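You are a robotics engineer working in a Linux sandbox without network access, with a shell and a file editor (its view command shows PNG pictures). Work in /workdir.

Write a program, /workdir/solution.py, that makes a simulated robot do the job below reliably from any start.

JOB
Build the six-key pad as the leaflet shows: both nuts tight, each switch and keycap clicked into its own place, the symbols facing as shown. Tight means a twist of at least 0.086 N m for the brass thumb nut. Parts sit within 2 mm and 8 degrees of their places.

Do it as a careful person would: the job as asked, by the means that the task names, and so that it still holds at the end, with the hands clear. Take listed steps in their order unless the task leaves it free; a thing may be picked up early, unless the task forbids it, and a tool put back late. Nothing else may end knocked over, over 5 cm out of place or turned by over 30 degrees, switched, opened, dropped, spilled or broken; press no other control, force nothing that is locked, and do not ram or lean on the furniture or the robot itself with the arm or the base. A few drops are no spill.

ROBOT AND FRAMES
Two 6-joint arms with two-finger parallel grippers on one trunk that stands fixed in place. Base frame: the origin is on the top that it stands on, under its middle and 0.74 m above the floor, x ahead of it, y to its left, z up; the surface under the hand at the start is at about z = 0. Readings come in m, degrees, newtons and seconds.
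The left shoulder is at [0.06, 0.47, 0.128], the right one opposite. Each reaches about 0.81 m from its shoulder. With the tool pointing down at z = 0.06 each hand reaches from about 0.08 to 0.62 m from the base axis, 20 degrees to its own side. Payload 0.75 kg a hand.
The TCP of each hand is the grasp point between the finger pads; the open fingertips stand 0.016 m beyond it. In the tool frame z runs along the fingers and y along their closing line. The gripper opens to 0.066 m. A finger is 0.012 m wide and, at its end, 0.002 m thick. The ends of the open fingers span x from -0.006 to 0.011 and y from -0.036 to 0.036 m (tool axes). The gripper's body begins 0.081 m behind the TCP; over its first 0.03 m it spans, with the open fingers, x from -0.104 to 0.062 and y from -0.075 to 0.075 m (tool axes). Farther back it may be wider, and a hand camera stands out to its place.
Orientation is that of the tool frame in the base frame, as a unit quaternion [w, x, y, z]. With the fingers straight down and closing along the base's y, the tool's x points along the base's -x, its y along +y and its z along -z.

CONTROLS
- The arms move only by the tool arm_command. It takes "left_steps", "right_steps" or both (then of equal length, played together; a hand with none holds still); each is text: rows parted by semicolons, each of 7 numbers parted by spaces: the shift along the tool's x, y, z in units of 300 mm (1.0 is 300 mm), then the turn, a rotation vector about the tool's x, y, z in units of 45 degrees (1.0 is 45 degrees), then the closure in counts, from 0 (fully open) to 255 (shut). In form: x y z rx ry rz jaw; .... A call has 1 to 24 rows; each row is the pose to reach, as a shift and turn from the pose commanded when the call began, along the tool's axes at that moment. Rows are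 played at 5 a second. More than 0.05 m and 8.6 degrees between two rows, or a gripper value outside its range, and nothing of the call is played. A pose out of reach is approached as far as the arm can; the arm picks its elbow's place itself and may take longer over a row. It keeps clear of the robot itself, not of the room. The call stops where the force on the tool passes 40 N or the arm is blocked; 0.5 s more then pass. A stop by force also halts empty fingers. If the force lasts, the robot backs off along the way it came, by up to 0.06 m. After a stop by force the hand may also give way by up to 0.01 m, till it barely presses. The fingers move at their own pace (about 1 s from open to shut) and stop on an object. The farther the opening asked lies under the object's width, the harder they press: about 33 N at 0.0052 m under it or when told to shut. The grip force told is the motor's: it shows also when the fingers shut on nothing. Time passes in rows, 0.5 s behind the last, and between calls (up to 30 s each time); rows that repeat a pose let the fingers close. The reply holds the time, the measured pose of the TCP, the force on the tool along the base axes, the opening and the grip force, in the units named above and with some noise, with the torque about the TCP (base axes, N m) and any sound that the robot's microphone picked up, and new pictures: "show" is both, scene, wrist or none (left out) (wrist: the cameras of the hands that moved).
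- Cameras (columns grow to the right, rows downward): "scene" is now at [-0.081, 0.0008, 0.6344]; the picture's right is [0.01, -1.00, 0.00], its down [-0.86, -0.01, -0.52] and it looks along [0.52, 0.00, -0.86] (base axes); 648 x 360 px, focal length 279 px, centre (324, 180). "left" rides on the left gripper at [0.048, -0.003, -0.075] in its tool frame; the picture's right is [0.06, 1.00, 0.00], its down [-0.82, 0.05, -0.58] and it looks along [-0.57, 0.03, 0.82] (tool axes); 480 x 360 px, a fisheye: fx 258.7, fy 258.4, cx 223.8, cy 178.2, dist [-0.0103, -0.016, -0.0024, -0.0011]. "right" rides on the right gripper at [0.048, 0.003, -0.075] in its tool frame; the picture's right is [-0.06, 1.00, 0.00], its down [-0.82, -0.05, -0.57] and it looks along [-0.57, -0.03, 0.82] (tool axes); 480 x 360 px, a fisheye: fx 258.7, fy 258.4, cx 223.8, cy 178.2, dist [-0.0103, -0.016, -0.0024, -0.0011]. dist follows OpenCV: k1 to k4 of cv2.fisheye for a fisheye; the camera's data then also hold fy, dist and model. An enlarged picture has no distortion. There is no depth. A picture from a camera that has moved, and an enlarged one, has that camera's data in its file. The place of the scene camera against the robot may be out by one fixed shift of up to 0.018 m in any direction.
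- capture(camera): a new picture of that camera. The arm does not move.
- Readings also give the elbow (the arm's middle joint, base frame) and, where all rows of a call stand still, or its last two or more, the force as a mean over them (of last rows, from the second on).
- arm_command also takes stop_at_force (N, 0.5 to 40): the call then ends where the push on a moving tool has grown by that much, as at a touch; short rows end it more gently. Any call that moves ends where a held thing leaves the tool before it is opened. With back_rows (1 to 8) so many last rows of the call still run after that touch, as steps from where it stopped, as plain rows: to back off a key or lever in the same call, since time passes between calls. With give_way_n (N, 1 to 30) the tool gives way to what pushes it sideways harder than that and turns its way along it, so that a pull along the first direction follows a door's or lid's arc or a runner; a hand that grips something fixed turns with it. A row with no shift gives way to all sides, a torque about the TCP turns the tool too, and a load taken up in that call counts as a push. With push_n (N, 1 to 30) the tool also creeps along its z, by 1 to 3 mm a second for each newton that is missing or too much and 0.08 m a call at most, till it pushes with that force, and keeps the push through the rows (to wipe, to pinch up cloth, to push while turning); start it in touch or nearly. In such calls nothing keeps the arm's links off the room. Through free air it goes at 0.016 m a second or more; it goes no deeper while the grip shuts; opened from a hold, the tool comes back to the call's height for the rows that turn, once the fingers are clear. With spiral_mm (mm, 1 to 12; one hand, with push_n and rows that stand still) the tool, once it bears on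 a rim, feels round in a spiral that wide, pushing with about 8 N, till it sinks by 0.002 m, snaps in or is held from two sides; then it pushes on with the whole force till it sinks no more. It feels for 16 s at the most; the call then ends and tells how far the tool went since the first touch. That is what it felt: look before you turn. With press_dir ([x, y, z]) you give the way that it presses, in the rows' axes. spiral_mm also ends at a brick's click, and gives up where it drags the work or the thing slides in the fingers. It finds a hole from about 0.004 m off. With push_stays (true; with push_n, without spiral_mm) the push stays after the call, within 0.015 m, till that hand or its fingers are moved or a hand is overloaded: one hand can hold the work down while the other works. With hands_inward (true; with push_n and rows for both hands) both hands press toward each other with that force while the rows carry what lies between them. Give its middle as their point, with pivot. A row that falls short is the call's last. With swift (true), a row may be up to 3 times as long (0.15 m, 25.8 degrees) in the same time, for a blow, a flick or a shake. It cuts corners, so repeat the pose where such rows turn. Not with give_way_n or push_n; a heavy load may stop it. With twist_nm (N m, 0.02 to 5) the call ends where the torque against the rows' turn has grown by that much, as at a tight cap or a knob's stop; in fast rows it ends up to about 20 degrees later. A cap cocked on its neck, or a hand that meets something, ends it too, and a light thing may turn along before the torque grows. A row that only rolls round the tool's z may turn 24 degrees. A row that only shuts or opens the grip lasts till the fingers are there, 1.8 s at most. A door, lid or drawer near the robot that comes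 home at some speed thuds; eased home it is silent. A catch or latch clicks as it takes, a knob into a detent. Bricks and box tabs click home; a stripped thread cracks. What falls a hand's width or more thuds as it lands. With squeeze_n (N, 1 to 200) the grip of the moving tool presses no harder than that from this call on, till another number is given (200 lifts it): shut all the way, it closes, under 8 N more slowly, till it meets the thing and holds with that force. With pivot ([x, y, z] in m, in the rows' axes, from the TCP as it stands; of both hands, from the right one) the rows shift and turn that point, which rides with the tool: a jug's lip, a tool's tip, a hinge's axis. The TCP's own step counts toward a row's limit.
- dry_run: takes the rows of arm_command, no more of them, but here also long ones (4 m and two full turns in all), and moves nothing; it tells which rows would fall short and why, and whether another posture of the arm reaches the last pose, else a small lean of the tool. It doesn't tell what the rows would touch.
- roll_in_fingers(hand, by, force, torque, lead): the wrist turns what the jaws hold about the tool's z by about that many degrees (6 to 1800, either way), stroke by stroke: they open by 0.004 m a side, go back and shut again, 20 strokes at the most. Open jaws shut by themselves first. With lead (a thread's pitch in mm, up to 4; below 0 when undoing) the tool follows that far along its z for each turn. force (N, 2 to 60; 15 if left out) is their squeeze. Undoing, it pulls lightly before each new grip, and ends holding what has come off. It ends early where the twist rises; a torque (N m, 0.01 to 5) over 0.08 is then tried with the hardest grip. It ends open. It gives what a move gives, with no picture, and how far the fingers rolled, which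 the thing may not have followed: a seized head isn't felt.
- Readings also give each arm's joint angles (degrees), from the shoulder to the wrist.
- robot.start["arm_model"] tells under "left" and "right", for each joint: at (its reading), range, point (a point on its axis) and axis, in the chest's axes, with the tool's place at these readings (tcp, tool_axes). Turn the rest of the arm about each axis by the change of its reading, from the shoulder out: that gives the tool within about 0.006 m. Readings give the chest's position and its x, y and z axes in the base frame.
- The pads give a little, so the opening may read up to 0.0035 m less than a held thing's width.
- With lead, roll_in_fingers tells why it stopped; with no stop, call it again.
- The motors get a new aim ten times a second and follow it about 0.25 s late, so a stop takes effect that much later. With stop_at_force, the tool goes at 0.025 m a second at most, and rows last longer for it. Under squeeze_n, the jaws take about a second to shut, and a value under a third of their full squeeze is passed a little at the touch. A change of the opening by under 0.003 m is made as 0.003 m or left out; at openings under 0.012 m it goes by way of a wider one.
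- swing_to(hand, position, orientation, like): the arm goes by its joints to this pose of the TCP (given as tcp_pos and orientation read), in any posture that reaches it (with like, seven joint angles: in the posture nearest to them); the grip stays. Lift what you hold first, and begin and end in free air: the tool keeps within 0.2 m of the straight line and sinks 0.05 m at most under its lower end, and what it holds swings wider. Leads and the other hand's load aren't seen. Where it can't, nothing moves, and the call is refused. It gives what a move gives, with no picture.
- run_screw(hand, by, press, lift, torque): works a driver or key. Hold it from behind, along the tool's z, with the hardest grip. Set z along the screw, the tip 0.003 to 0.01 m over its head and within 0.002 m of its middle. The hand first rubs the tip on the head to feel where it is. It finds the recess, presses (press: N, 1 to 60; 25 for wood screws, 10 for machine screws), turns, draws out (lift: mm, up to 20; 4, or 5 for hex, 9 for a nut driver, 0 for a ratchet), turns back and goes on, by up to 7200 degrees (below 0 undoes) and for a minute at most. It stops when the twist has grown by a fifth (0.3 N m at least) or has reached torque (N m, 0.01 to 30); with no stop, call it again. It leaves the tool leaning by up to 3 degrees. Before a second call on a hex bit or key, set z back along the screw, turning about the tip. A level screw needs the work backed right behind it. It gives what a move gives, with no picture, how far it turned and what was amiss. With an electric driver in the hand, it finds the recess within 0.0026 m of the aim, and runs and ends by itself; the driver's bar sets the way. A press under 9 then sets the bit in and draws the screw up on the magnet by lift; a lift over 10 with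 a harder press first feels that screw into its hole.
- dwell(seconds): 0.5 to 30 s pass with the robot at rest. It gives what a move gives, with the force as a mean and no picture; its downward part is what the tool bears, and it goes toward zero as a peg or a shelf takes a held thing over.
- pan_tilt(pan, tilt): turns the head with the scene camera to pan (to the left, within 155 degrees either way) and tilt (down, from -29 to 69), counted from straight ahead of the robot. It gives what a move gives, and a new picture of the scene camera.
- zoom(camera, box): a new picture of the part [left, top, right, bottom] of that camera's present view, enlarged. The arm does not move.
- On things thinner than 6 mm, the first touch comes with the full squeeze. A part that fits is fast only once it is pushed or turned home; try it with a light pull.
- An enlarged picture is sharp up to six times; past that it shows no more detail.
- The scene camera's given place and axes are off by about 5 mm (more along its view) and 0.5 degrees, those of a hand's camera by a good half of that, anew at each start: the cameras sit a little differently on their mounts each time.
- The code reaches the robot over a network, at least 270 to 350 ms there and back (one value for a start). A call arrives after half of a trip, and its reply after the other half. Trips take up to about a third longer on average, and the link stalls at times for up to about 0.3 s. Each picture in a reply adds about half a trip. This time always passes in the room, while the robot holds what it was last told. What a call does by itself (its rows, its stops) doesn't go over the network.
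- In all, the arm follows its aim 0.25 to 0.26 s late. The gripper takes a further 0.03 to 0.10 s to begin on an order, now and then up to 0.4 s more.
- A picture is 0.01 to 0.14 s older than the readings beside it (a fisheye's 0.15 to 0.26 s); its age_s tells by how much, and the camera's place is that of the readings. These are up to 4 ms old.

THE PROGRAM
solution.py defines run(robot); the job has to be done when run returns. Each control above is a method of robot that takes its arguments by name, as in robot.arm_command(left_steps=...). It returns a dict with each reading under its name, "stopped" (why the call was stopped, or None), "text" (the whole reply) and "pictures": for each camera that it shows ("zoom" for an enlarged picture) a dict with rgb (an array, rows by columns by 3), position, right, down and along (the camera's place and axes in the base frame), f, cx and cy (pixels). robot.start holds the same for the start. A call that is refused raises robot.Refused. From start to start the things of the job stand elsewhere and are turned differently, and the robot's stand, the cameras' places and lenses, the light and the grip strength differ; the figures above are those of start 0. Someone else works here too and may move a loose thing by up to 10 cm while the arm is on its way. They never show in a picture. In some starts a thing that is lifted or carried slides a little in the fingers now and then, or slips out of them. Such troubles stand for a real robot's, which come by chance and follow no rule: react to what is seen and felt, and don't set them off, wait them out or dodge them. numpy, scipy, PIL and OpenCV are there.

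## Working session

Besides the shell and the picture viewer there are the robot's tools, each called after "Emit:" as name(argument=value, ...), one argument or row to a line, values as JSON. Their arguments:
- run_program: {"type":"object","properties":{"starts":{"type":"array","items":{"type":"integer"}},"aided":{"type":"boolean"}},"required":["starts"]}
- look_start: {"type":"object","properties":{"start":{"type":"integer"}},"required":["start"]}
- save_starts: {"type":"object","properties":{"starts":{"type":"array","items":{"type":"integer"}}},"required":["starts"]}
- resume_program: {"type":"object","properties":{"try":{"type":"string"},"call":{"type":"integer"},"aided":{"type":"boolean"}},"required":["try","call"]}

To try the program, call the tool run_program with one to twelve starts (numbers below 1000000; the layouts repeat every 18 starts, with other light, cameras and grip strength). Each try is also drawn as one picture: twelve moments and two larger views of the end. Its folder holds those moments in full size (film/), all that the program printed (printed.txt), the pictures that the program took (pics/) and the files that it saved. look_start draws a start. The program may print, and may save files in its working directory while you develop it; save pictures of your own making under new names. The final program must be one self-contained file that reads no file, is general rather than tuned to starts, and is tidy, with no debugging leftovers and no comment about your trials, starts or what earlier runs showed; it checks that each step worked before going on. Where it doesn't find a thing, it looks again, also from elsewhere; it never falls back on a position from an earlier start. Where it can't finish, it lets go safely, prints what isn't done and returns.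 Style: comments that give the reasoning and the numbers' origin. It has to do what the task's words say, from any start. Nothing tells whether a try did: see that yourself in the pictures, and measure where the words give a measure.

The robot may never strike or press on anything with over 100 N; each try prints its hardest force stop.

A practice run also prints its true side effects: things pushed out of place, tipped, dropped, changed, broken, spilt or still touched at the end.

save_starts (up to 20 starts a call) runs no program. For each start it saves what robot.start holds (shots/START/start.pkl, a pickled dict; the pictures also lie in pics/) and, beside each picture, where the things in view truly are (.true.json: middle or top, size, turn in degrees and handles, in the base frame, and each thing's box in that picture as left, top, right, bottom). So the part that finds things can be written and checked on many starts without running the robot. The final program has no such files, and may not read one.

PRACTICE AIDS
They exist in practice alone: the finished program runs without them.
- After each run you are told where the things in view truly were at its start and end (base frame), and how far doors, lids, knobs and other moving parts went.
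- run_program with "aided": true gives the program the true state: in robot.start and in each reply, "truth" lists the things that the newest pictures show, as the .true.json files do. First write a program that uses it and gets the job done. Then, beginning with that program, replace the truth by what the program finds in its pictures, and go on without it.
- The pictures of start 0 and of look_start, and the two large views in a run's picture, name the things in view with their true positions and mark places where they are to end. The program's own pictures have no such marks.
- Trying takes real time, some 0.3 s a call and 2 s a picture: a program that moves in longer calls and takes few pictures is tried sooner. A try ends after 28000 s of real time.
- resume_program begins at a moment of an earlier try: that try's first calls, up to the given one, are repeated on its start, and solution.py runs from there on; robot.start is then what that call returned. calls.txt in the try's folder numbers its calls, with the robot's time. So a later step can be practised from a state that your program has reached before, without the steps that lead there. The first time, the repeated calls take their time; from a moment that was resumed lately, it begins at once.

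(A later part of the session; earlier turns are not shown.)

```bash
cd /workdir; cat src/e_things.py src/i_sight.py
```

```text
from d_arm import *


# ---------------------------------------------------------------- the things of the job

class Trouble(Exception):
    """A step did not work out; the text says what was seen or felt."""


class Thing:
    """Something on the table. `pose` is where it was last seen, and None while it is missing.

    A part has a `seat` in the pad's frame, and looks the same at so many `turns` about its z.
    """

    def __init__(self, name, shape, seat=None, turns=1):
        self.name, self.shape, self.seat, self.turns = name, shape, seat, turns
        self.pose, self.mounted = None, False
        self.fast = False       # it has clicked in, or has been screwed tight

    def lying(self, x, y, yaw, tilted=0.0, level=0.0):
        T = shift(x, y) @ turn("z", yaw) @ turn("y", tilted)
        return shift(z=level - apply(T, self.shape.corners)[:, 2].min()) @ T

    def like(self, T, other):
        """Of the poses that look the same as T, the one nearest to the other."""
        R = T[:3, :3].T @ other[:3, :3]
        yaw = bearing((R[0, 0] + R[1, 1], R[1, 0] - R[0, 1]))
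        return T @ turn("z", yaw - wrap(yaw, 360 / self.turns))

    def facings(self, T):
        """The poses that only a symbol tells from T."""
        return [T]

    def standing(self, T, pad):
        """How far a part at pose T is beside its seat and above it, where that is worst."""
        seat = pad @ self.seat
        moved = apply(inverse(seat) @ self.like(T, seat), self.marks) - self.marks
        return np.linalg.norm(moved[:, :2], axis=1).max(), moved[:, 2].max()

    def sits(self, T, pad, under):
        aside, height = self.standing(T, pad)
        return aside < 1.8 * MM and -2 * MM < height < under

    def by_seat(self, pad):
        """Whether it was last seen on its seat or just over it."""
        return self.pose is not None and distance(self.pose, pad @ self.seat) < self.entry + 4 * MM


# For each kind of part: its `width` (mm) between the jaws, their `squeeze` (N), and the tilts at
# which it can lie (`rests`). Heights count from its seat: it meets its stud, hole or stem at `entry`
# and is lowered freely to `landing`; under `caught` it has gone in, and under `home` it is all the way.

class Board(Thing):
    """The fingertips may pinch it at `places` (x, y, the jaws' turn, width) and at `depths` (mm)."""

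    width, squeeze, rests, home = 32.0, 25, (0.0,), 2.6 * MM      # the nuts draw it down the rest of the way
    marks = rect(150, 16, 0) * MM

    def __init__(self, name, shape, bottom, turns, places, depths):
        super().__init__(name, shape, shift(z=bottom * MM), turns)
        self.entry = (STUD_TOP - bottom) * MM
        self.landing, self.caught = self.entry - 5 * MM, self.entry - 2.5 * MM
        self.places, self.depths = places, depths
        # The plate looks the same end for end, yet takes switches only one way round. So it is
        # followed from how the kit is laid out, with the boards' fronts toward the robot.
        self.heading = turn("z", -90)


class Piece(Thing):
    """A nut, switch or keycap. `paint` holds points of its faces that bear its colour.

    To seat it, the fingertips reach down to its height `tips`; else they pinch it at its `middle`.
    """

    marks = rect(10, 10, 0) * MM

    def __init__(self, name, shape, seat, turns, colour):
        super().__init__(name, shape, seat, turns)
        self.colour = np.array(colour, float)

    def guesses(self, point, level, tilts):
        """Poses on a level at these tilts, turned every way, with the middle over a point."""
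        poses = []
        for tilted in tilts:
            for yaw in range(0, 360 if tilted % 180 else self.repeat, 15):
                T = self.lying(0, 0, yaw, tilted, level)
                poses.append(shift(*(point - apply(T, self.middle))[:2]) @ T)
        return poses


class Nut(Piece):
    width, squeeze, rests, repeat = 18.0, 30, (0.0, 90.0, 180.0), 1
    entry, landing, caught, home = np.array([STUD_TOP - PLATE_TOP, 3.8, 5.0, 0.8]) * MM
    middle, tips, blank = (0, 0, 7.5 * MM), 4 * MM, nut_shape()
    paint = np.r_[ring(6, NUT_HEIGHT, n=12), ring(9, 8, n=12)] * MM


class Switch(Piece):
    width, squeeze, rests, repeat = 15.0, 25, (101.0, 32.0, 138.0), 90
    entry, landing, caught, home = np.array([4.9, 4.0, 2.3, 1.1]) * MM
    middle, tips, blank = (0, 0, 0.6 * MM), 2.5 * MM, switch_shape()
    paint = np.array([apply(turn("z", a), (7.02, y, 3.9)) for a in range(0, 360, 90) for y in range(-4, 5, 2)]) * MM


class Cap(Piece):
    width, squeeze, rests, repeat = 17.5, 25, (0.0, 96.5, 180.0), 90
    entry, landing, caught, home = np.array([STEM_TOP - HOUSING_TOP, 1.5, 2.5, 1.5]) * MM
    middle, tips, blank = (0, 0, 5.5 * MM), 3 * MM, cap_shape()
    paint = np.r_[rect(12, 12, CAP_HEIGHT), ring(6.5, CAP_HEIGHT, n=4), ring(8.38, 5.5, n=4)] * MM
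    face = np.array([(x, y, CAP_HEIGHT + 0.1) for x, y in product(np.linspace(-6, 6, 30), repeat=2)]) * MM

    def __init__(self, name, symbol, seat, turns, colour):
        super().__init__(name, cap_shape(symbol), seat, turns, colour)
        self.ink = np.array([any(cv2.pointPolygonTest(outline[:, :2].astype(np.float32), (x, y), False) > 0
                                 for outline in symbol) for x, y, _ in self.face / MM])

    def facings(self, T):
        return [T @ turn("z", yaw) for yaw in range(0, 360 // self.turns, 90)]


# Keys from left to right, as in the leaflet, with their colours where the table's grey is 100.
SWITCHES = {"red": (104, 33, 31), "yellow": (114, 94, 28), "blue": (32, 51, 94),
            "brown": (67, 41, 31), "green": (31, 79, 47), "purple": (69, 40, 87)}
CAPS = {"white": (147, 141, 136), "teal": (27, 88, 86), "grey": (75, 76, 77),
        "orange": (137, 73, 30), "black": (27, 28, 27), "pink": (146, 98, 114)}
BRASS = (87, 61, 21)


def kit():
    """The parts in the order of the leaflet's steps, each with its seat in the pad's frame."""
    top = PLATE_TOP * MM
    # The board's tab, from x = -60 to -26, is in the jaws' way but can be pinched itself.
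    across, tab = [(x, 0, 0, 32) for x in range(-56, 57, 14)], (-43, 27, 90, 34)
    parts = [Board("circuit board", board_shape(), SEAT_Z, 1, across[3:] + [tab], (-2, -1, 0)),
             Board("switch plate", plate_shape(), SEAT_Z + BOARD_THICK, 2, across, (1.2, 2.4))]
    parts += [Nut(side + " thumb nut", Nut.blank, shift(x * MM, 0, top), 360, BRASS)
              for side, x in zip(("left", "right"), STUD_X)]
    parts += [Switch(name + " switch", Switch.blank, shift(x * MM, 0, top), 4, colour)
              for (name, colour), x in zip(SWITCHES.items(), KEY_X)]
    parts += [Cap(name + " keycap", SYMBOLS[name], shift(x * MM, 0, top + HOUSING_TOP * MM),
                  {"orange": 4, "black": 2, "pink": 4}.get(name, 1), colour)
              for (name, colour), x in zip(CAPS.items(), KEY_X)]
    return parts


def robot_shape(start):
    """The robot's parts that stand on the table: both arms' feet and the camera's mast."""
    s = Shape().solid(ring(52, 0, n=12), ring(52, 50, n=12)).solid(ring(42, 50, n=12), ring(42, 92, n=12))
    s.solid(ring(21, 92, n=12), ring(24, 400, -70, n=12))
    for side in ("left", "right"):
        x, y, _ = Chain(start, side).points[0] / MM
        s.solid(*(np.r_[rect(204, 90, z, x, y), rect(90, 204, z, x, y)] for z in (0, 20)))
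        s.solid(ring(68, 20, x, y, 12), ring(68, 85, x, y, 12))
        s.solid(*(rect(140, 110, z, x - 150, y) for z in (0, 70)))
    return s


class Room:
    """All that is known of the table and the things on it."""

    def __init__(self, start):
        self.robot = Thing("robot", robot_shape(start))
        self.robot.pose = np.eye(4)
        self.leaflet, self.tray = Thing("leaflet", leaflet_shape()), Thing("tray", tray_shape(), turns=2)
        self.stands = [Thing("stand", stand_shape(), turns=2) for _ in range(2)]
        self.base, self.parts = Thing("base", base_shape()), kit()

    def things(self, *but):
        for part in self.parts:
            if part.mounted and self.base.pose is not None:
                part.pose = self.base.pose @ part.seat
        everything = [self.robot, self.leaflet, self.tray, *self.stands, self.base, *self.parts]
        return [thing for thing in everything if thing.pose is not None and thing not in but]

    def pad(self, base=True, keys=True):
        """The base with what has been mounted on it, as one shape.

        The plate has about 1 mm of play on the studs, so a close look uses the base's edges or those of
        the plate's top and the keys. The layers between would give rows of like-looking edges.
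        """
        shape = Shape()
        for part in self.parts:
            if part.mounted:
                shape.add(part.shape, part.seat, edges=keys and not isinstance(part, Nut))
        shape.edges = shape.edges[shape.edges[:, [2, 5]].min(1) > (PLATE_TOP - 0.1) * MM]
        return shape.add(self.base.shape, edges=base)

    def screen(self, point, radius, *but):
        """What may hide something within `radius` of a point."""
        screen = Shape()
        for thing in self.things(*but):
            if thing.shape.clearance(apply(inverse(thing.pose), [point]))[0] < radius + 0.04:
                screen.add(thing.shape, thing.pose, edges=False)
        return screen

    def clearance(self, points, *but, limit=0.03):
        """How far each point stays from all things but the given ones, up to `limit`."""
        gaps = np.full(len(points), limit)
        for thing in self.things(*but):
            local = apply(inverse(thing.pose), points)
            corners = thing.shape.corners
            close = ((local > corners.min(0) - limit) & (local < corners.max(0) + limit)).all(1)
            if close.any():
                gaps[close] = np.minimum(gaps[close], thing.shape.clearance(local[close]))
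        return gaps
from h_plan import *


# ---------------------------------------------------------------- looking closely with a hand's camera

# Shares of a model's edges that a picture confirms: right fits have 0.7 to 1, wrong ones up to 0.5.
GOOD, FAIR = 0.68, 0.52


def vantages(hand, point, turns, aims, margin):
    """For each turn of the hand (yaw, pitch, roll), a free pose from which its camera sees a point.

    Each aim is a distance, and how far ahead of the fingers' direction the point lies (as a sine).
    """
    for yaw, pitch, roll in turns:
        R = turn("z", bearing(point - hand.shoulder) + yaw) @ DOWN @ turn("y", pitch) @ turn("x", roll)
        for span, ahead in aims:
            goal = shift(*point - apply(R, hand.camera[:3, 3] + span * unit(np.array([-ahead, 0, 0.9])))) @ R
            if hand.joints(goal) is not None and min(hand.clearance([goal], FULL_GAP)) > margin:
                yield goal
                break


def sight_landmark(hand, sightings):
    """Looks at the bare base from all round, and calibrates the arm by what it sees."""
    base, own = hand.room.base, 0
    turns = ((0, 0, 0), (-45, 10, -15), (-100, -10, 15), (-150, 0, 0), (0, -15, 0), (45, -15, 15), (100, 10, -15),
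             (150, 0, 10), (20, 20, 0), (-20, 20, 20))
    aims = ((0.18, 0.42), (0.22, 0.42), (0.26, 0.3), (0.26, 0.6), (0.3, 0.8))
    for goal in vantages(hand, apply(base.pose, (0, 0, DECK_Z * MM)), turns, aims, 0.025):
        hand.travel(goal, 0.025)
        picture = hand.look(apply(base.pose, base.shape.corners), 0.03 if own < 3 else 0.015)
        # At first the hand may be off by 12 degrees and some centimetres.
        yaws, heights, reach = (range(-12, 13, 3), (-0.015, 0, 0.015), 0.04) if own < 3 else ((-3, 0, 3), (0,), 0.015)
        guesses = [shift(z=z) @ swivel(base.pose, yaw) for yaw in yaws for z in heights]
        fit = search_closely(picture, base.shape, guesses, reach, 2.5 * MM, near(0.03, 10),
                             hand.screen(base.pose[:3, 3], 0.1, base), 5)
        if fit.share > FAIR:
            own += 1
            sightings.append(Sighting(hand, hand.q, base, picture, fit))
            calibrate(sightings)
        if own == 8:
            break
    if own < 2:
        raise Trouble(f"the {hand.side} camera does not find the base")


def best_fit(picture, shape, stages, screen):
    """Searches in stages, each of guesses, reach and prior, till a fit is good. None if none is fair."""
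    best = None
    for guesses, reach, prior in stages:
        fit = search_closely(picture, shape, guesses, reach, max(0.45 * MM, shape.radius / 80), prior, screen,
                             min(3 + len(guesses) // 8, 16))
        if best is None or fit.share > min(best.share + 0.08, GOOD):
            best = fit
        if best.share > GOOD:
            break
    return best if best.share > FAIR and best.count > 25 else None


def symbol_match(picture, cap, T, screen):
    """How well the shades on a cap's top follow its symbol: over 0.9 for the right facing, else under 0.65."""
    points, eye = apply(T, cap.face), picture.pose[:3, 3]
    seen = picture.inside(picture.project(points)) & ~screen.hides(points, eye)
    if seen.mean() < 0.6 or unit(eye - points[0]) @ T[:3, 2] < 0.2:
        return 0.0
    shade, ink = picture.smooth[pixels_of(picture, points[seen])].mean(1), cap.ink[seen]
    return abs(unit(shade - shade.mean()) @ unit(ink - ink.mean()))


def find_part(picture, part, known, stages, screen):
    """A part's pose, or None. Where no symbol tells how it is turned, it is taken to be about as `known`."""
    fit = best_fit(picture, part.shape, [([facing for T in guesses for facing in part.facings(T)], reach, prior)
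                                         for guesses, reach, prior in stages], screen)
    if fit is None:
        return None
    facings = sorted((part.like(T, known) for T in part.facings(fit.pose)), key=partial(angle, known))
    return max(facings, key=lambda T: max(0.75, symbol_match(picture, part, T, screen))) if facings[1:] else facings[0]


def sight_loose(hand, part, reach):
    """Finds a part that lies within `reach` of where it was, though maybe on another side."""
    T = part.pose
    picture = hand.look(apply(T, part.shape.corners), reach + 2 * MM)
    if isinstance(part, Board):
        stages = [([shift(z=z * MM) @ swivel(T, yaw) @ turn("x", roll) for z in (-4, 0, 4) for yaw in yaws for roll in rolls],
                   reach, near(5 * MM, 5)) for yaws, rolls in (((-2, 0, 2), (0,)), (range(-8, 9, 2), (-12, 0, 12)))]
    else:
        middle, level = apply(T, part.middle), max(0.0, apply(T, part.shape.corners)[:, 2].min())
        stages = [([swivel(T, yaw) for yaw in (-7, 0, 7)], reach, resting(1.5 * MM, 2)),
                  (part.guesses(middle, level, part.rests), reach + 4 * MM, resting(2 * MM, 3)),
                  (part.guesses(middle, level, range(0, 180, 15)), reach + 4 * MM, near(6 * MM, 15))]
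    found = find_part(picture, part, T, stages, hand.screen(T[:3, 3], part.shape.radius, part))
    if found is None or apply(found, part.shape.corners)[:, 2].min() < -4 * MM:
        raise Trouble("it is not where it was last seen")
    part.pose = found


def sight_held(hand):
    """Finds how the held part sits in the fingers: it can slide, tip about the closing line, or square up."""
    part, T = hand.held, hand.pose @ hand.grasp
    picture = hand.look(apply(T, part.shape.corners), 6 * MM)
    step = 3 if isinstance(part, Board) else 6

    def tipped(steps):
        return [hand.pose @ shift(z=-2 * MM) @ turn("y", step * i) @ shift(z=2 * MM) @ hand.grasp for i in steps]

    stages = [(tipped((-1, 0, 1)), 3 * MM, near(3 * MM, 8)),
              (tipped(range(-12, 13)) + [swivel(T, step * i) for i in range(-5, 6)], 8 * MM, near(5 * MM, 12))]
    found = find_part(picture, part, T, stages, hand.screen(T[:3, 3], part.shape.radius, part))
    if found is None:
        raise Trouble("it does not show between the fingers")
    part.pose, hand.grasp = found, inverse(hand.pose) @ found


def pad_screen(hand):
    room = hand.room
    return hand.screen(room.base.pose[:3, 3], 0.12, room.base, *(part for part in room.parts if part.mounted))


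def sight_whole(hand):
    """Looks for a pad that may have moved by some centimetres, in a view that takes in its ends."""
    base = hand.room.base
    guesses = [shift(x, y) @ swivel(base.pose, yaw)
               for x, y in product((-0.02, 0, 0.02), repeat=2) for yaw in range(-24, 25, 4)]
    fit = search(hand.look_wide(), hand.room.pad(), guesses, 0.012, 1.5 * MM, resting(MM, 0.3), pad_screen(hand), 6)
    if fit.share > GOOD:
        base.pose = flat(fit.pose)


def sight_pad(hand, part):
    """The pad's pose as it shows around a part's seat; the base slides at a touch."""
    room, plated = hand.room, hand.room.parts[1].mounted
    for again in (False, True):
        seat = room.base.pose @ part.seat
        picture = hand.look(apply(seat, part.shape.corners), 35 * MM)
        fit = best_fit(picture, room.pad(base=not plated), [([room.base.pose], 3 * MM, resting(MM, 0.3))], pad_screen(hand))
        # All keys look alike from close by, so after a larger shift this might be the next one.
        if fit is not None and (again or fit.share > 0.8 * plated and distance(fit.pose @ part.seat, seat) < 2.5 * MM):
            break
        if again:
            raise Trouble("the pad does not show around its seat")
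        sight_whole(hand)
    if plated and isinstance(part, Nut):        # its stud belongs to the base
        play = near(np.array([0.6, 0.6, 0.05]) * MM, (0.03, 0.03, 0.4))
        fit = refine(picture, room.pad(keys=False), fit.pose, partial(play, fit.pose), (6, 4, 3, 2), pad_screen(hand))
    room.base.pose = flat(fit.pose)
    return fit.pose


def sight_layers(hand):
    """The move that would bring the plate's holes over those of the circuit board under it."""
    (board, plate), rings = hand.room.parts[:2], rings_shape(KEY_X)
    under = sight_pad(hand, plate) @ board.seat
    picture = hand.look(apply(under, rings.edges[:, :3]), 6 * MM)
    play = near(np.array([3, 3, 0.02]) * MM, (0.02, 0.02, 1))
    fit = best_fit(picture, rings, [([swivel(under, yaw) for yaw in (-0.6, 0, 0.6)], 3.5 * MM, play)],
                   hand.screen(under[:3, 3], 0.06, hand.room.base, board))
    if fit is None:
        raise Trouble("the circuit board does not show through the plate")
    return fit.pose @ inverse(under)


def sight_both(hand):
    """Finds the held part and the pad from one place, so that the camera's errors cancel."""
    sight_held(hand)
    return sight_pad(hand, hand.held)


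def sight_seated(hand, part):
    """Finds a part on or just over its seat, and returns the pad's pose as seen from the same place."""
    part.mounted, part.pose = False, hand.room.base.pose @ part.seat
    pad = sight_pad(hand, part)
    guesses = [shift(z=z) @ pad @ part.seat for z in np.linspace(0, part.entry, 3)]
    picture = hand.look(apply(guesses[1], part.shape.corners), 8 * MM)
    found = find_part(picture, part, guesses[0], [(guesses[:1], 2 * MM, near(2 * MM, 3)), (guesses, 5 * MM, near(4 * MM, 8))],
                      hand.screen(part.pose[:3, 3], part.shape.radius, part))
    if found is None:
        raise Trouble("it does not show at its seat")
    part.pose = found
    return pad
```

```bash
cd /workdir; cat src/f_survey.py src/d_arm.py src/a_geometry.py
```

```text
from e_things import *


# ---------------------------------------------------------------- finding things on the table

TABLE = (-0.08, 0.64), (-0.52, 0.52)    # the part of the table that the arms can reach (x, y)


def top_view(whole, tiles=(), grain=0.7 * MM):
    """Redraws pictures taken from one place as if that camera had looked straight down."""
    eye = whole.pose[:3, 3]
    xs, ys = (np.arange(high - grain / 2, low, -grain) for low, high in TABLE)
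    ground = np.stack(np.broadcast_arrays(xs[:, None], ys, 0.0), -1).reshape(-1, 3)
    rgb = np.zeros((len(xs), len(ys), 3), np.float32)
    for picture in (whole, *tiles):
        pixels = picture.project(ground).astype(np.float32)
        seen = picture.inside(pixels, 2).reshape(rgb.shape[:2])
        layer = cv2.remap(picture.rgb, pixels.reshape(*seen.shape, 2), None, cv2.INTER_LINEAR,
                          borderMode=cv2.BORDER_REPLICATE)
        if picture is whole:
            rgb[:] = first = layer
            blind = ~seen
        elif seen.any():
            # Each enlarged picture has an exposure of its own.
            rgb[seen] = layer[seen] * (first[seen].mean(0) / (layer[seen].mean(0) + 1e-3))
    view = Picture(dict(rgb=rgb.clip(0, 255).astype(np.uint8), position=eye, right=(0, -1, 0), down=(-1, 0, 0),
                        along=(0, 0, -1), f=eye[2] / grain, cx=(TABLE[1][1] - eye[1]) / grain,
                        cy=(TABLE[0][1] - eye[0]) / grain))
    view.blind = blind.astype(np.uint8)
    return view


def cover(view, things, margin=2):
    """Which pixels of a top view show one of the things or nothing, or lie within `margin` of those."""
    mask = view.blind.copy()
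    for thing in things:
        for corners in thing.shape.hulls:
            points = apply(thing.pose, corners)
            points[:, 2] = points[:, 2].clip(None, view.pose[2, 3] - 0.03)
            cv2.fillConvexPoly(mask, cv2.convexHull(view.project(points).round().astype(np.int32)), 1)
    return cv2.dilate(mask, np.ones((2 * margin + 1,) * 2, np.uint8))


def table_colour(view, things):
    """The bare table's colour at each pixel: the median over 12 cm, large things left out."""
    rgb = view.rgb.copy()
    taken = cover(view, things, 6) > 0
    rgb[taken] = np.median(rgb[~taken][::17], axis=0)
    small = cv2.medianBlur(cv2.resize(rgb, None, fx=1 / 8, fy=1 / 8, interpolation=cv2.INTER_AREA), 21)
    return cv2.resize(small, rgb.shape[1::-1]).astype(np.float32) + 1


def find_large(view, thing, shape, taken, prior, level=0.0, rolls=(0,), pitches=(0,)):
    """The best fit of a large thing anywhere in a top view, but on the things already `taken`."""
    middle = shift(*np.mean(TABLE, axis=1), level)
    grain = view.grain(middle[:3, 3])
    # With steps of 4 degrees, the ends of these things are off by 3 mm at the most.
    edges = EdgeMap(view, 3 * MM / grain, 0.45 / grain, cover(view, taken))
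    found = [(*edges.slide(shape, middle @ turn("z", yaw) @ turn("x", roll)), roll)
             for yaw in range(0, 360 // thing.turns, 4) for roll in rolls[::2]]
    places = []
    for _, T, roll in sorted(found, key=lambda found: -found[0]):
        T = T @ turn("x", -roll)
        if len(places) < 4 and all(distance(T, other) > 0.02 or angle(T, other) > 15 for other in places):
            places.append(T)
    return max((search(view.around(T[:3, 3], shape.radius + 0.05), shape,
                       [swivel(T, yaw) @ turn("y", pitch) @ turn("x", roll)
                        for yaw in range(-6, 7, 2) for roll in rolls for pitch in pitches],
                       0.025, 1.2 * MM, prior) for T in places), key=lambda fit: fit.share)


def find_stand(view, stand, room):
    """Boards hide most of a stand's edges, so it is found as a dark patch of its size."""
    shade = (view.smooth / table_colour(view, room.things())).mean(2)
    dark = np.clip(0.62 - shade, -0.15, 0.15) * (1 - cover(view, room.things())) * (1 - cover(view, [room.robot], 35))
    dark = cv2.resize(dark.astype(np.float32), None, fx=1 / 3, fy=1 / 3, interpolation=cv2.INTER_AREA)
    best = 0.0, None
    for yaw in range(0, 180, 3):
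        patch = np.zeros((91, 91), np.float32)
        for extra, value in ((8, -1), (0, 1)):
            corners = apply(turn("z", yaw), rect(131 + extra, 54 + extra, 0) * MM)
            cv2.fillConvexPoly(patch, np.round(45 - corners[:, 1::-1] / 3 / view.grain((0, 0, 0))).astype(np.int32), value)
        _, merit, _, pixel = cv2.minMaxLoc(cv2.filter2D(dark, -1, patch, borderType=cv2.BORDER_CONSTANT))
        if merit > best[0]:
            best = merit, stand.lying(*view.on_level(np.multiply(pixel, 3) + 1, 4 * MM)[0, :2], yaw)
    if best[0] < 15:        # a quarter of a stand scores about 50
        return None
    T = best[1]
    return search(view.around(T[:3, 3], 0.12), stand.shape, [swivel(T, yaw) for yaw in range(-4, 5, 2)], 8 * MM, MM,
                  resting(MM, 0.3), room.screen(T[:3, 3], 0.07)).pose


def unexplained(view, room):
    """The middles of the patches of edges that no known thing accounts for, strongest first."""
    root = 8 * np.sqrt(view.smooth + 8)
    slope = ((cv2.Sobel(root, -1, 1, 0) ** 2 + cv2.Sobel(root, -1, 0, 1) ** 2) / 64).sum(2)
    edges = slope ** 2 / (slope ** 2 + 12.0 ** 2)
    for thing in room.things(room.robot):
        for pixel in Outline(view, thing.shape, thing.pose, 2).pixels:
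            cv2.circle(edges, pixel.round().astype(int).tolist(), 4, 0, -1)
    found = [part for part in room.things() if part in room.parts and not (part.mounted and isinstance(part, Board))]
    edges *= 1 - cover(view, [room.robot, room.leaflet, *found], 3)
    density = cv2.GaussianBlur(edges, (0, 0), 6.5 * MM / view.grain((0, 0, 0)))
    while True:
        _, peak, _, pixel = cv2.minMaxLoc(density)
        if peak < 0.05:
            return
        yield pixel
        cv2.circle(density, pixel, round(0.02 / view.grain((0, 0, 0))), 0, -1)


def pixels_of(view, points):
    """The rows and the columns at which points show."""
    return tuple(np.clip(view.project(points), 0, (view.width - 1, view.height - 1)).round().astype(int).T[::-1])


def colour_seen(view, table, piece, T):
    hidden = piece.blank.hides(piece.paint, apply(inverse(T), view.pose[:3, 3]))
    at = pixels_of(view, apply(T, piece.paint[~hidden | hidden.all()]))
    return np.median(100 * view.smooth[at] / table[at], axis=0)


def colour_misfit(seen, own):
    """About 1 or less for a match, and over 1.5 for the nearest other colour. Shade spares the hue."""
    (light, chroma), (own_light, own_chroma) = ((c.mean(), c - c.mean()) for c in (seen + 1, own))
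    vivid, own_vivid = np.linalg.norm(chroma) / light, np.linalg.norm(own_chroma) / own_light
    hue = np.arccos(np.clip(unit(chroma) @ unit(own_chroma), -1, 1)) / DEG * min(1, own_vivid / 0.3) ** 2
    return float(np.linalg.norm([hue / 12, (vivid - own_vivid) / (0.12 + 0.3 * own_vivid),
                                 np.log(light / own_light) / 0.25]))


def find_pieces(view, room, pieces, tumbled):
    """Fits a nut, a switch and a cap to each patch, and shares the patches out by fit and colour.

    Pieces lie in their likeliest pose unless they may have `tumbled`.
    """
    table = table_colour(view, room.things())
    costs, poses, known = [], [], []
    for pixel in islice(unexplained(view, room), len(pieces) + 10):
        ray = np.concatenate([view.on_level(pixel, z * MM) for z in range(40, -1, -1)])
        level = max(ray[room.clearance(ray) < 0, 2], default=0.0)
        point = view.on_level(pixel, level + 7 * MM)[0]
        patch, screen, tried = view.around(point, 0.04), room.screen(point, 0.02), {}
        for piece in pieces:
            if type(piece) not in tried:
                tilts = piece.rests if tumbled else piece.rests[:1]
                guesses = [T for z in {0.0, level} for T in piece.guesses(point, z, tilts)]
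                fit = search(patch, piece.blank, guesses, 12 * MM, 0.8 * MM, resting(MM, 1.5), screen)
                twice = any(kind is type(piece) and distance(T, fit.pose) < 5 * MM for kind, T in known)
                known.append((type(piece), fit.pose))
                tried[type(piece)] = fit.pose, colour_seen(view, table, piece, fit.pose), 4 * (1 - fit.share + twice)
        found = [tried[type(piece)] for piece in pieces]
        costs.append([cost + colour_misfit(colour, piece.colour) for piece, (_, colour, cost) in zip(pieces, found)])
        poses.append([T for T, _, _ in found])
    costs = np.reshape(costs, (-1, len(pieces))).clip(None, 3.5)
    for i, k in zip(*linear_sum_assignment(costs)):
        if costs[i, k] < 3.5:
            piece, T = pieces[k], poses[i][k]
            piece.pose = search_closely(view.around(T[:3, 3], 0.03), piece.shape, piece.facings(T), 3 * MM, 0.7 * MM,
                                        resting(MM, 1.5), room.screen(T[:3, 3], 0.02), tries=4).pose


def find_again(view, room, thing):
    """The pose of a thing that a top view shows within a few millimetres of where it was, or None."""
    shape, own, reach, yaws = thing.shape, [], 5 * MM, (0,)
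    if thing is room.base:
        # One key further along, the pad still fits fairly well, so the search has to reach the better place.
        shape, own, reach, yaws = room.pad(), [part for part in room.parts if part.mounted], 0.05, range(-8, 9, 2)
    point = thing.pose[:3, 3]
    patch = view.around(point, shape.radius + reach + 0.015)
    if min(patch.width, patch.height) < 20:
        return None
    prior = near(3 * MM, 3) if thing in room.parts else resting(0.5 * MM, 0.2)
    fit = search(patch, shape, [swivel(thing.pose, yaw) for yaw in yaws], reach, MM, prior,
                 room.screen(point, shape.radius, thing, *own))
    if isinstance(thing, Piece):
        colour = colour_seen(view, table_colour(view, room.things()), thing, fit.pose)
        if colour_misfit(colour, thing.colour) > 2:
            return None
    if fit.share < 0.55:
        return None
    return fit.pose if thing in room.parts else flat(fit.pose)


def find_leaflet(view, room):
    guesses = [shift(0.48) @ turn("z", yaw) for yaw in range(-30, 31, 2)]
    room.leaflet.pose = search(view, room.leaflet.shape, guesses, 0.2, 3 * MM, resting(6 * MM, 0.5)).pose


def find_landmarks(view, room, head):
    """Finds the base and the tray, which tell the scene camera's height and tilt, and their sightings."""
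    room.base.pose = room.tray.pose = None
    find_leaflet(view, room)
    sightings, stance = [], inverse(head.correction) @ view.pose
    for thing in (room.base, room.tray):
        fit = find_large(view, thing, thing.shape, room.things(), resting(10 * MM, 1))
        if fit.share > 0.55:
            thing.pose = fit.pose
            sightings.append(Sighting(head, stance, thing, view, fit))
    if room.base.pose is None:
        raise Trouble("the scene camera shows no base")
    calibrate(sightings)
    view.pose = head.viewpoint(stance)
    find_leaflet(view, room)
    return sightings


def find_flat(view, room, thing, shape):
    """The pose of the base or the tray, wherever on the table a top view shows it, or None."""
    taken = [other for other in room.things() if not other.mounted and other not in room.parts[2:]]
    fit = find_large(view, thing, shape, taken, resting(MM, 0.3))
    return flat(fit.pose) if fit.share > 0.55 else None


def find_missing(view, room, tumbled):
    """Looks all over a top view for the things that have no pose."""
    for thing, shape in ((room.base, room.pad()), (room.tray, room.tray.shape)):
        if thing.pose is None:
            thing.pose = find_flat(view, room, thing, shape)
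    for board, level in product(room.parts[1::-1], (8, PLATE_TOP)):
        if board.pose is None and not board.mounted:
            # Half off its stand, a board leans by up to 35 degrees across and 8 along. Dropped, it may lie on the pad.
            beneath = room.stands if level < DECK_Z else [room.base, room.parts[0], *room.stands]
            fit = find_large(view, board, board.shape, room.things(*beneath), resting(30 * MM, 15), level * MM,
                             (-30, -15, 0, 15, 30), (-6, 0, 6))
            printed = cover(view, [room.leaflet])[pixels_of(view, fit.pose[None, :3, 3])].any()
            board.pose = board.like(fit.pose, board.heading) if fit.share > 0.65 and not printed else None
    for stand in room.stands:
        if stand.pose is None:
            stand.pose = find_stand(view, stand, room)
    pieces = [piece for piece in room.parts[2:] if piece.pose is None and not piece.mounted]
    if pieces:
        find_pieces(view, room, pieces, tumbled)


# ---------------------------------------------------------------- calibration

class Sighting:
    """A fit of a landmark (a thing that lies flat on the table) by a camera that stood at `stance`."""

    def __init__(self, camera, stance, landmark, picture, fit):
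        self.camera, self.stance, self.landmark = camera, stance, landmark
        self.view = inverse(picture.pose) @ fit.pose
        self.root = 3 * np.linalg.cholesky(fit.information + np.eye(6)).T

    def misfit(self, T):
        return self.root @ to_vector(inverse(self.camera.viewpoint(self.stance) @ self.view) @ T)


def calibrate(sightings):
    """Finds the errors of the cameras and arms, and the landmarks' places, that best fit all sightings.

    Returns each sighting's misfit in standard deviations.
    """
    cameras, marks = (list(dict.fromkeys(getattr(s, name) for s in sightings)) for name in ("camera", "landmark"))
    starts = [flat(mark.pose) for mark in marks]
    ends = np.cumsum([len(camera.ERRORS) for camera in cameras])

    def misfits(x):
        *errors, places = np.split(x, ends)
        for camera, sizes in zip(cameras, errors):
            camera.set_errors(sizes * camera.ERRORS)
        for mark, T, (dx, dy, yaw) in zip(marks, starts, places.reshape(-1, 3)):
            mark.pose = shift(dx * 0.1, dy * 0.1) @ swivel(T, yaw * 10)
        return np.array([s.misfit(s.landmark.pose) for s in sightings])

    x, weights = np.zeros(ends[-1] + 3 * len(marks)), np.ones((len(sightings), 1))
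    for _ in range(6):
        now, unity = misfits(x), np.eye(len(x))
        J = np.stack([((misfits(x + step * 1e-5) - now) * weights).ravel() / 1e-5 for step in unity], 1)
        x = x - np.linalg.solve(J.T @ J + unity, J.T @ (now * weights).ravel() + x)
        sizes = np.sqrt((misfits(x) ** 2).mean(1))
        weights = 1 / np.sqrt(1 + (sizes[:, None] / 2) ** 2)
    return sizes


class Head:
    """The scene camera. It is turned once and then stays, so that one correction holds for it."""

    ERRORS = np.r_[[10 * MM] * 3, [0.5 * DEG] * 3]

    def __init__(self, robot):
        self.robot, self.correction, self.centre = robot, np.eye(4), np.eye(4)

    def set_errors(self, x):
        self.correction = self.centre @ from_vector(x) @ inverse(self.centre)

    def viewpoint(self, given):
        return self.correction @ given

    def view(self):
        """A top view of the table, from enlarged pictures that each hold about 0.45 by 0.25 m."""
        whole = Picture(self.robot.capture(camera="scene")["pictures"]["scene"])
        self.centre = shift(*whole.pose[:3, 3])
        size, tile = np.array([whole.width, whole.height]), np.array([176, 98])
        pixels = whole.project([(x, y, 0) for x in (-0.05, 0.56) for y in (-0.48, 0.48)])
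        low, high = pixels.min(0).clip(0, size), pixels.max(0).clip(0, size)
        us, vs = (np.linspace(a, b - t, int(np.ceil((b - a) / (t - 4)))) for a, b, t in zip(low, high, tile))
        tiles = [Picture(self.robot.zoom(camera="scene", box=[u, v, u + tile[0], v + tile[1]])["pictures"]["zoom"])
                 for v in vs for u in us]
        for picture in (whole, *tiles):
            picture.pose = self.viewpoint(picture.pose)
        return top_view(whole, tiles)
from c_vision import *


# ---------------------------------------------------------------- the arm's geometry and its errors

JOINTS = [0, 1, 3, 4, 5, 6]             # the third of the seven readings is no joint
GIVE = np.array([0, 0.134, 0.118, 0, 0, 0])     # degrees that shoulder and elbow yield to 1 N m
DOWN = pose(np.diag([-1.0, 1.0, -1.0]))  # fingers down, camera looking along the base's x


def reading(reply, side):
    w, x, y, z = reply[side + "_orientation"]
    return pose(Rotation.from_quat([x, y, z, w]).as_matrix(), reply[side + "_tcp_pos"])


class Chain:
    """An arm's kinematics from robot.start["arm_model"]; joint angles are in degrees."""

    def __init__(self, start, side):
        model, chest = start["arm_model"][side], np.array(start["chest position"])
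        self.at = np.array(model["at"])[JOINTS]
        self.limits = np.array(model["range"])[JOINTS]
        self.points = np.array(model["point"])[JOINTS] + chest
        self.axes = unit(np.array(model["axis"])[JOINTS])
        self.home = pose(nearest_rotation(np.array(model["tool_axes"]).T), np.array(model["tcp"]) + chest)
        self.offsets, self.mount, self.flange = np.zeros(6), np.eye(4), np.eye(4)

    def frames(self, q):
        """The tool's pose, and a point on each joint's axis and that axis."""
        T, points, axes = self.mount, [], []
        for axis, point, a in zip(self.axes, self.points, (q + self.offsets - self.at) * DEG):
            points.append(T[:3, :3] @ point + T[:3, 3])
            axes.append(T[:3, :3] @ axis)
            R = rotation(axis * a)
            T = T @ pose(R, point - R @ point)
        return T @ self.home @ self.flange, np.array(points), np.array(axes)

    def tool(self, q):
        return self.frames(q)[0]

    def jacobian(self, q):
        T, points, axes = self.frames(q)
        return T, np.r_[np.cross(axes, T[:3, 3] - points).T, axes.T] * DEG

    def solve(self, goal, q):
        """The joint angles near q for a pose, or None."""
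        for _ in range(25):
            T, J = self.jacobian(q)
            miss = np.r_[goal[:3, 3] - T[:3, 3], to_vector(goal @ inverse(T))[3:]]
            if np.abs(miss).max() < 2e-6:
                return q
            step = np.linalg.solve(J.T @ J + 1e-10 * np.eye(6), J.T @ miss)
            q = q + step * min(1, 25 / np.abs(step).max())
        return None

    def loads(self, q):
        """Gravity's torque on each joint (N m), with guessed link masses."""
        T, points, axes = self.frames(q)
        middles = np.r_[(points[1:5] + points[2:6]) / 2, [apply(T, (0, 0, -0.09))]]
        weights = np.outer((0.8, 0.4, 0.35, 0.3, 0.6), (0, 0, -9.81))
        return np.array([np.cross(middles[max(j - 1, 0):] - points[j], weights[max(j - 1, 0):]).sum(0) @ axes[j]
                         for j in range(6)])

    def slack(self, q):
        """How far each joint sags under its order, and how far friction lets it trail (degrees).

        Both were fitted to the readings after some 250 free moves.
        """
        load = self.loads(q)
        return load * GIVE, (0.1, 0.1, 0.08, 0.18, 0.2, 0.18) + np.abs(load) * (0, 0.075, 0.075, 0, 0, 0)
import copy
from collections import Counter
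from contextlib import suppress
from functools import partial
from itertools import islice, product

import cv2
import numpy as np
from scipy.optimize import linear_sum_assignment
from scipy.spatial import ConvexHull
from scipy.spatial.transform import Rotation

MM = 1e-3
DEG = np.pi / 180


# ---------------------------------------------------------------- poses (4 x 4, metres)

def pose(R=None, p=None):
    T = np.eye(4)
    if R is not None:
        T[:3, :3] = R
    if p is not None:
        T[:3, 3] = p
    return T


def shift(x=0.0, y=0.0, z=0.0):
    return pose(p=(x, y, z))


def rotation(vector):
    return cv2.Rodrigues(np.array(vector, float))[0]


def turn(axis, degrees):
    return pose(rotation(np.eye(3)["xyz".index(axis)] * degrees * DEG))


def swivel(T, degrees):
    """A pose turned about the vertical through its own origin."""
    return pose(turn("z", degrees)[:3, :3] @ T[:3, :3], T[:3, 3])


def flat(T):
    """A pose laid level on the table."""
    return shift(*T[:2, 3]) @ turn("z", bearing(T[:3, 0]))


def inverse(T):
    return pose(T[:3, :3].T, -T[:3, :3].T @ T[:3, 3])


def apply(T, points):
    return np.asarray(points) @ T[:3, :3].T + T[:3, 3]


def from_vector(x):
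    """Pose from a shift and a rotation vector."""
    return pose(rotation(x[3:]), x[:3])


def to_vector(T):
    return np.r_[T[:3, 3], Rotation.from_matrix(T[:3, :3]).as_rotvec()]


def distance(A, B):
    return float(np.linalg.norm(A[:3, 3] - B[:3, 3]))


def angle(A, B):
    """Degrees between the orientations of two poses."""
    return float(np.arccos(np.clip((np.trace(A[:3, :3].T @ B[:3, :3]) - 1) / 2, -1, 1)) / DEG)


def tilt(T):
    """Degrees between a pose's z axis and the vertical."""
    return float(np.arccos(np.clip(T[2, 2], -1, 1)) / DEG)


def bearing(v):
    return float(np.arctan2(v[1], v[0]) / DEG)


def wrap(degrees, period=360):
    return (degrees + period / 2) % period - period / 2


def unit(v):
    return v / (np.linalg.norm(v, axis=-1, keepdims=True) + 1e-12)


def nearest_rotation(M):
    u, _, vt = np.linalg.svd(M)
    return u @ vt
```

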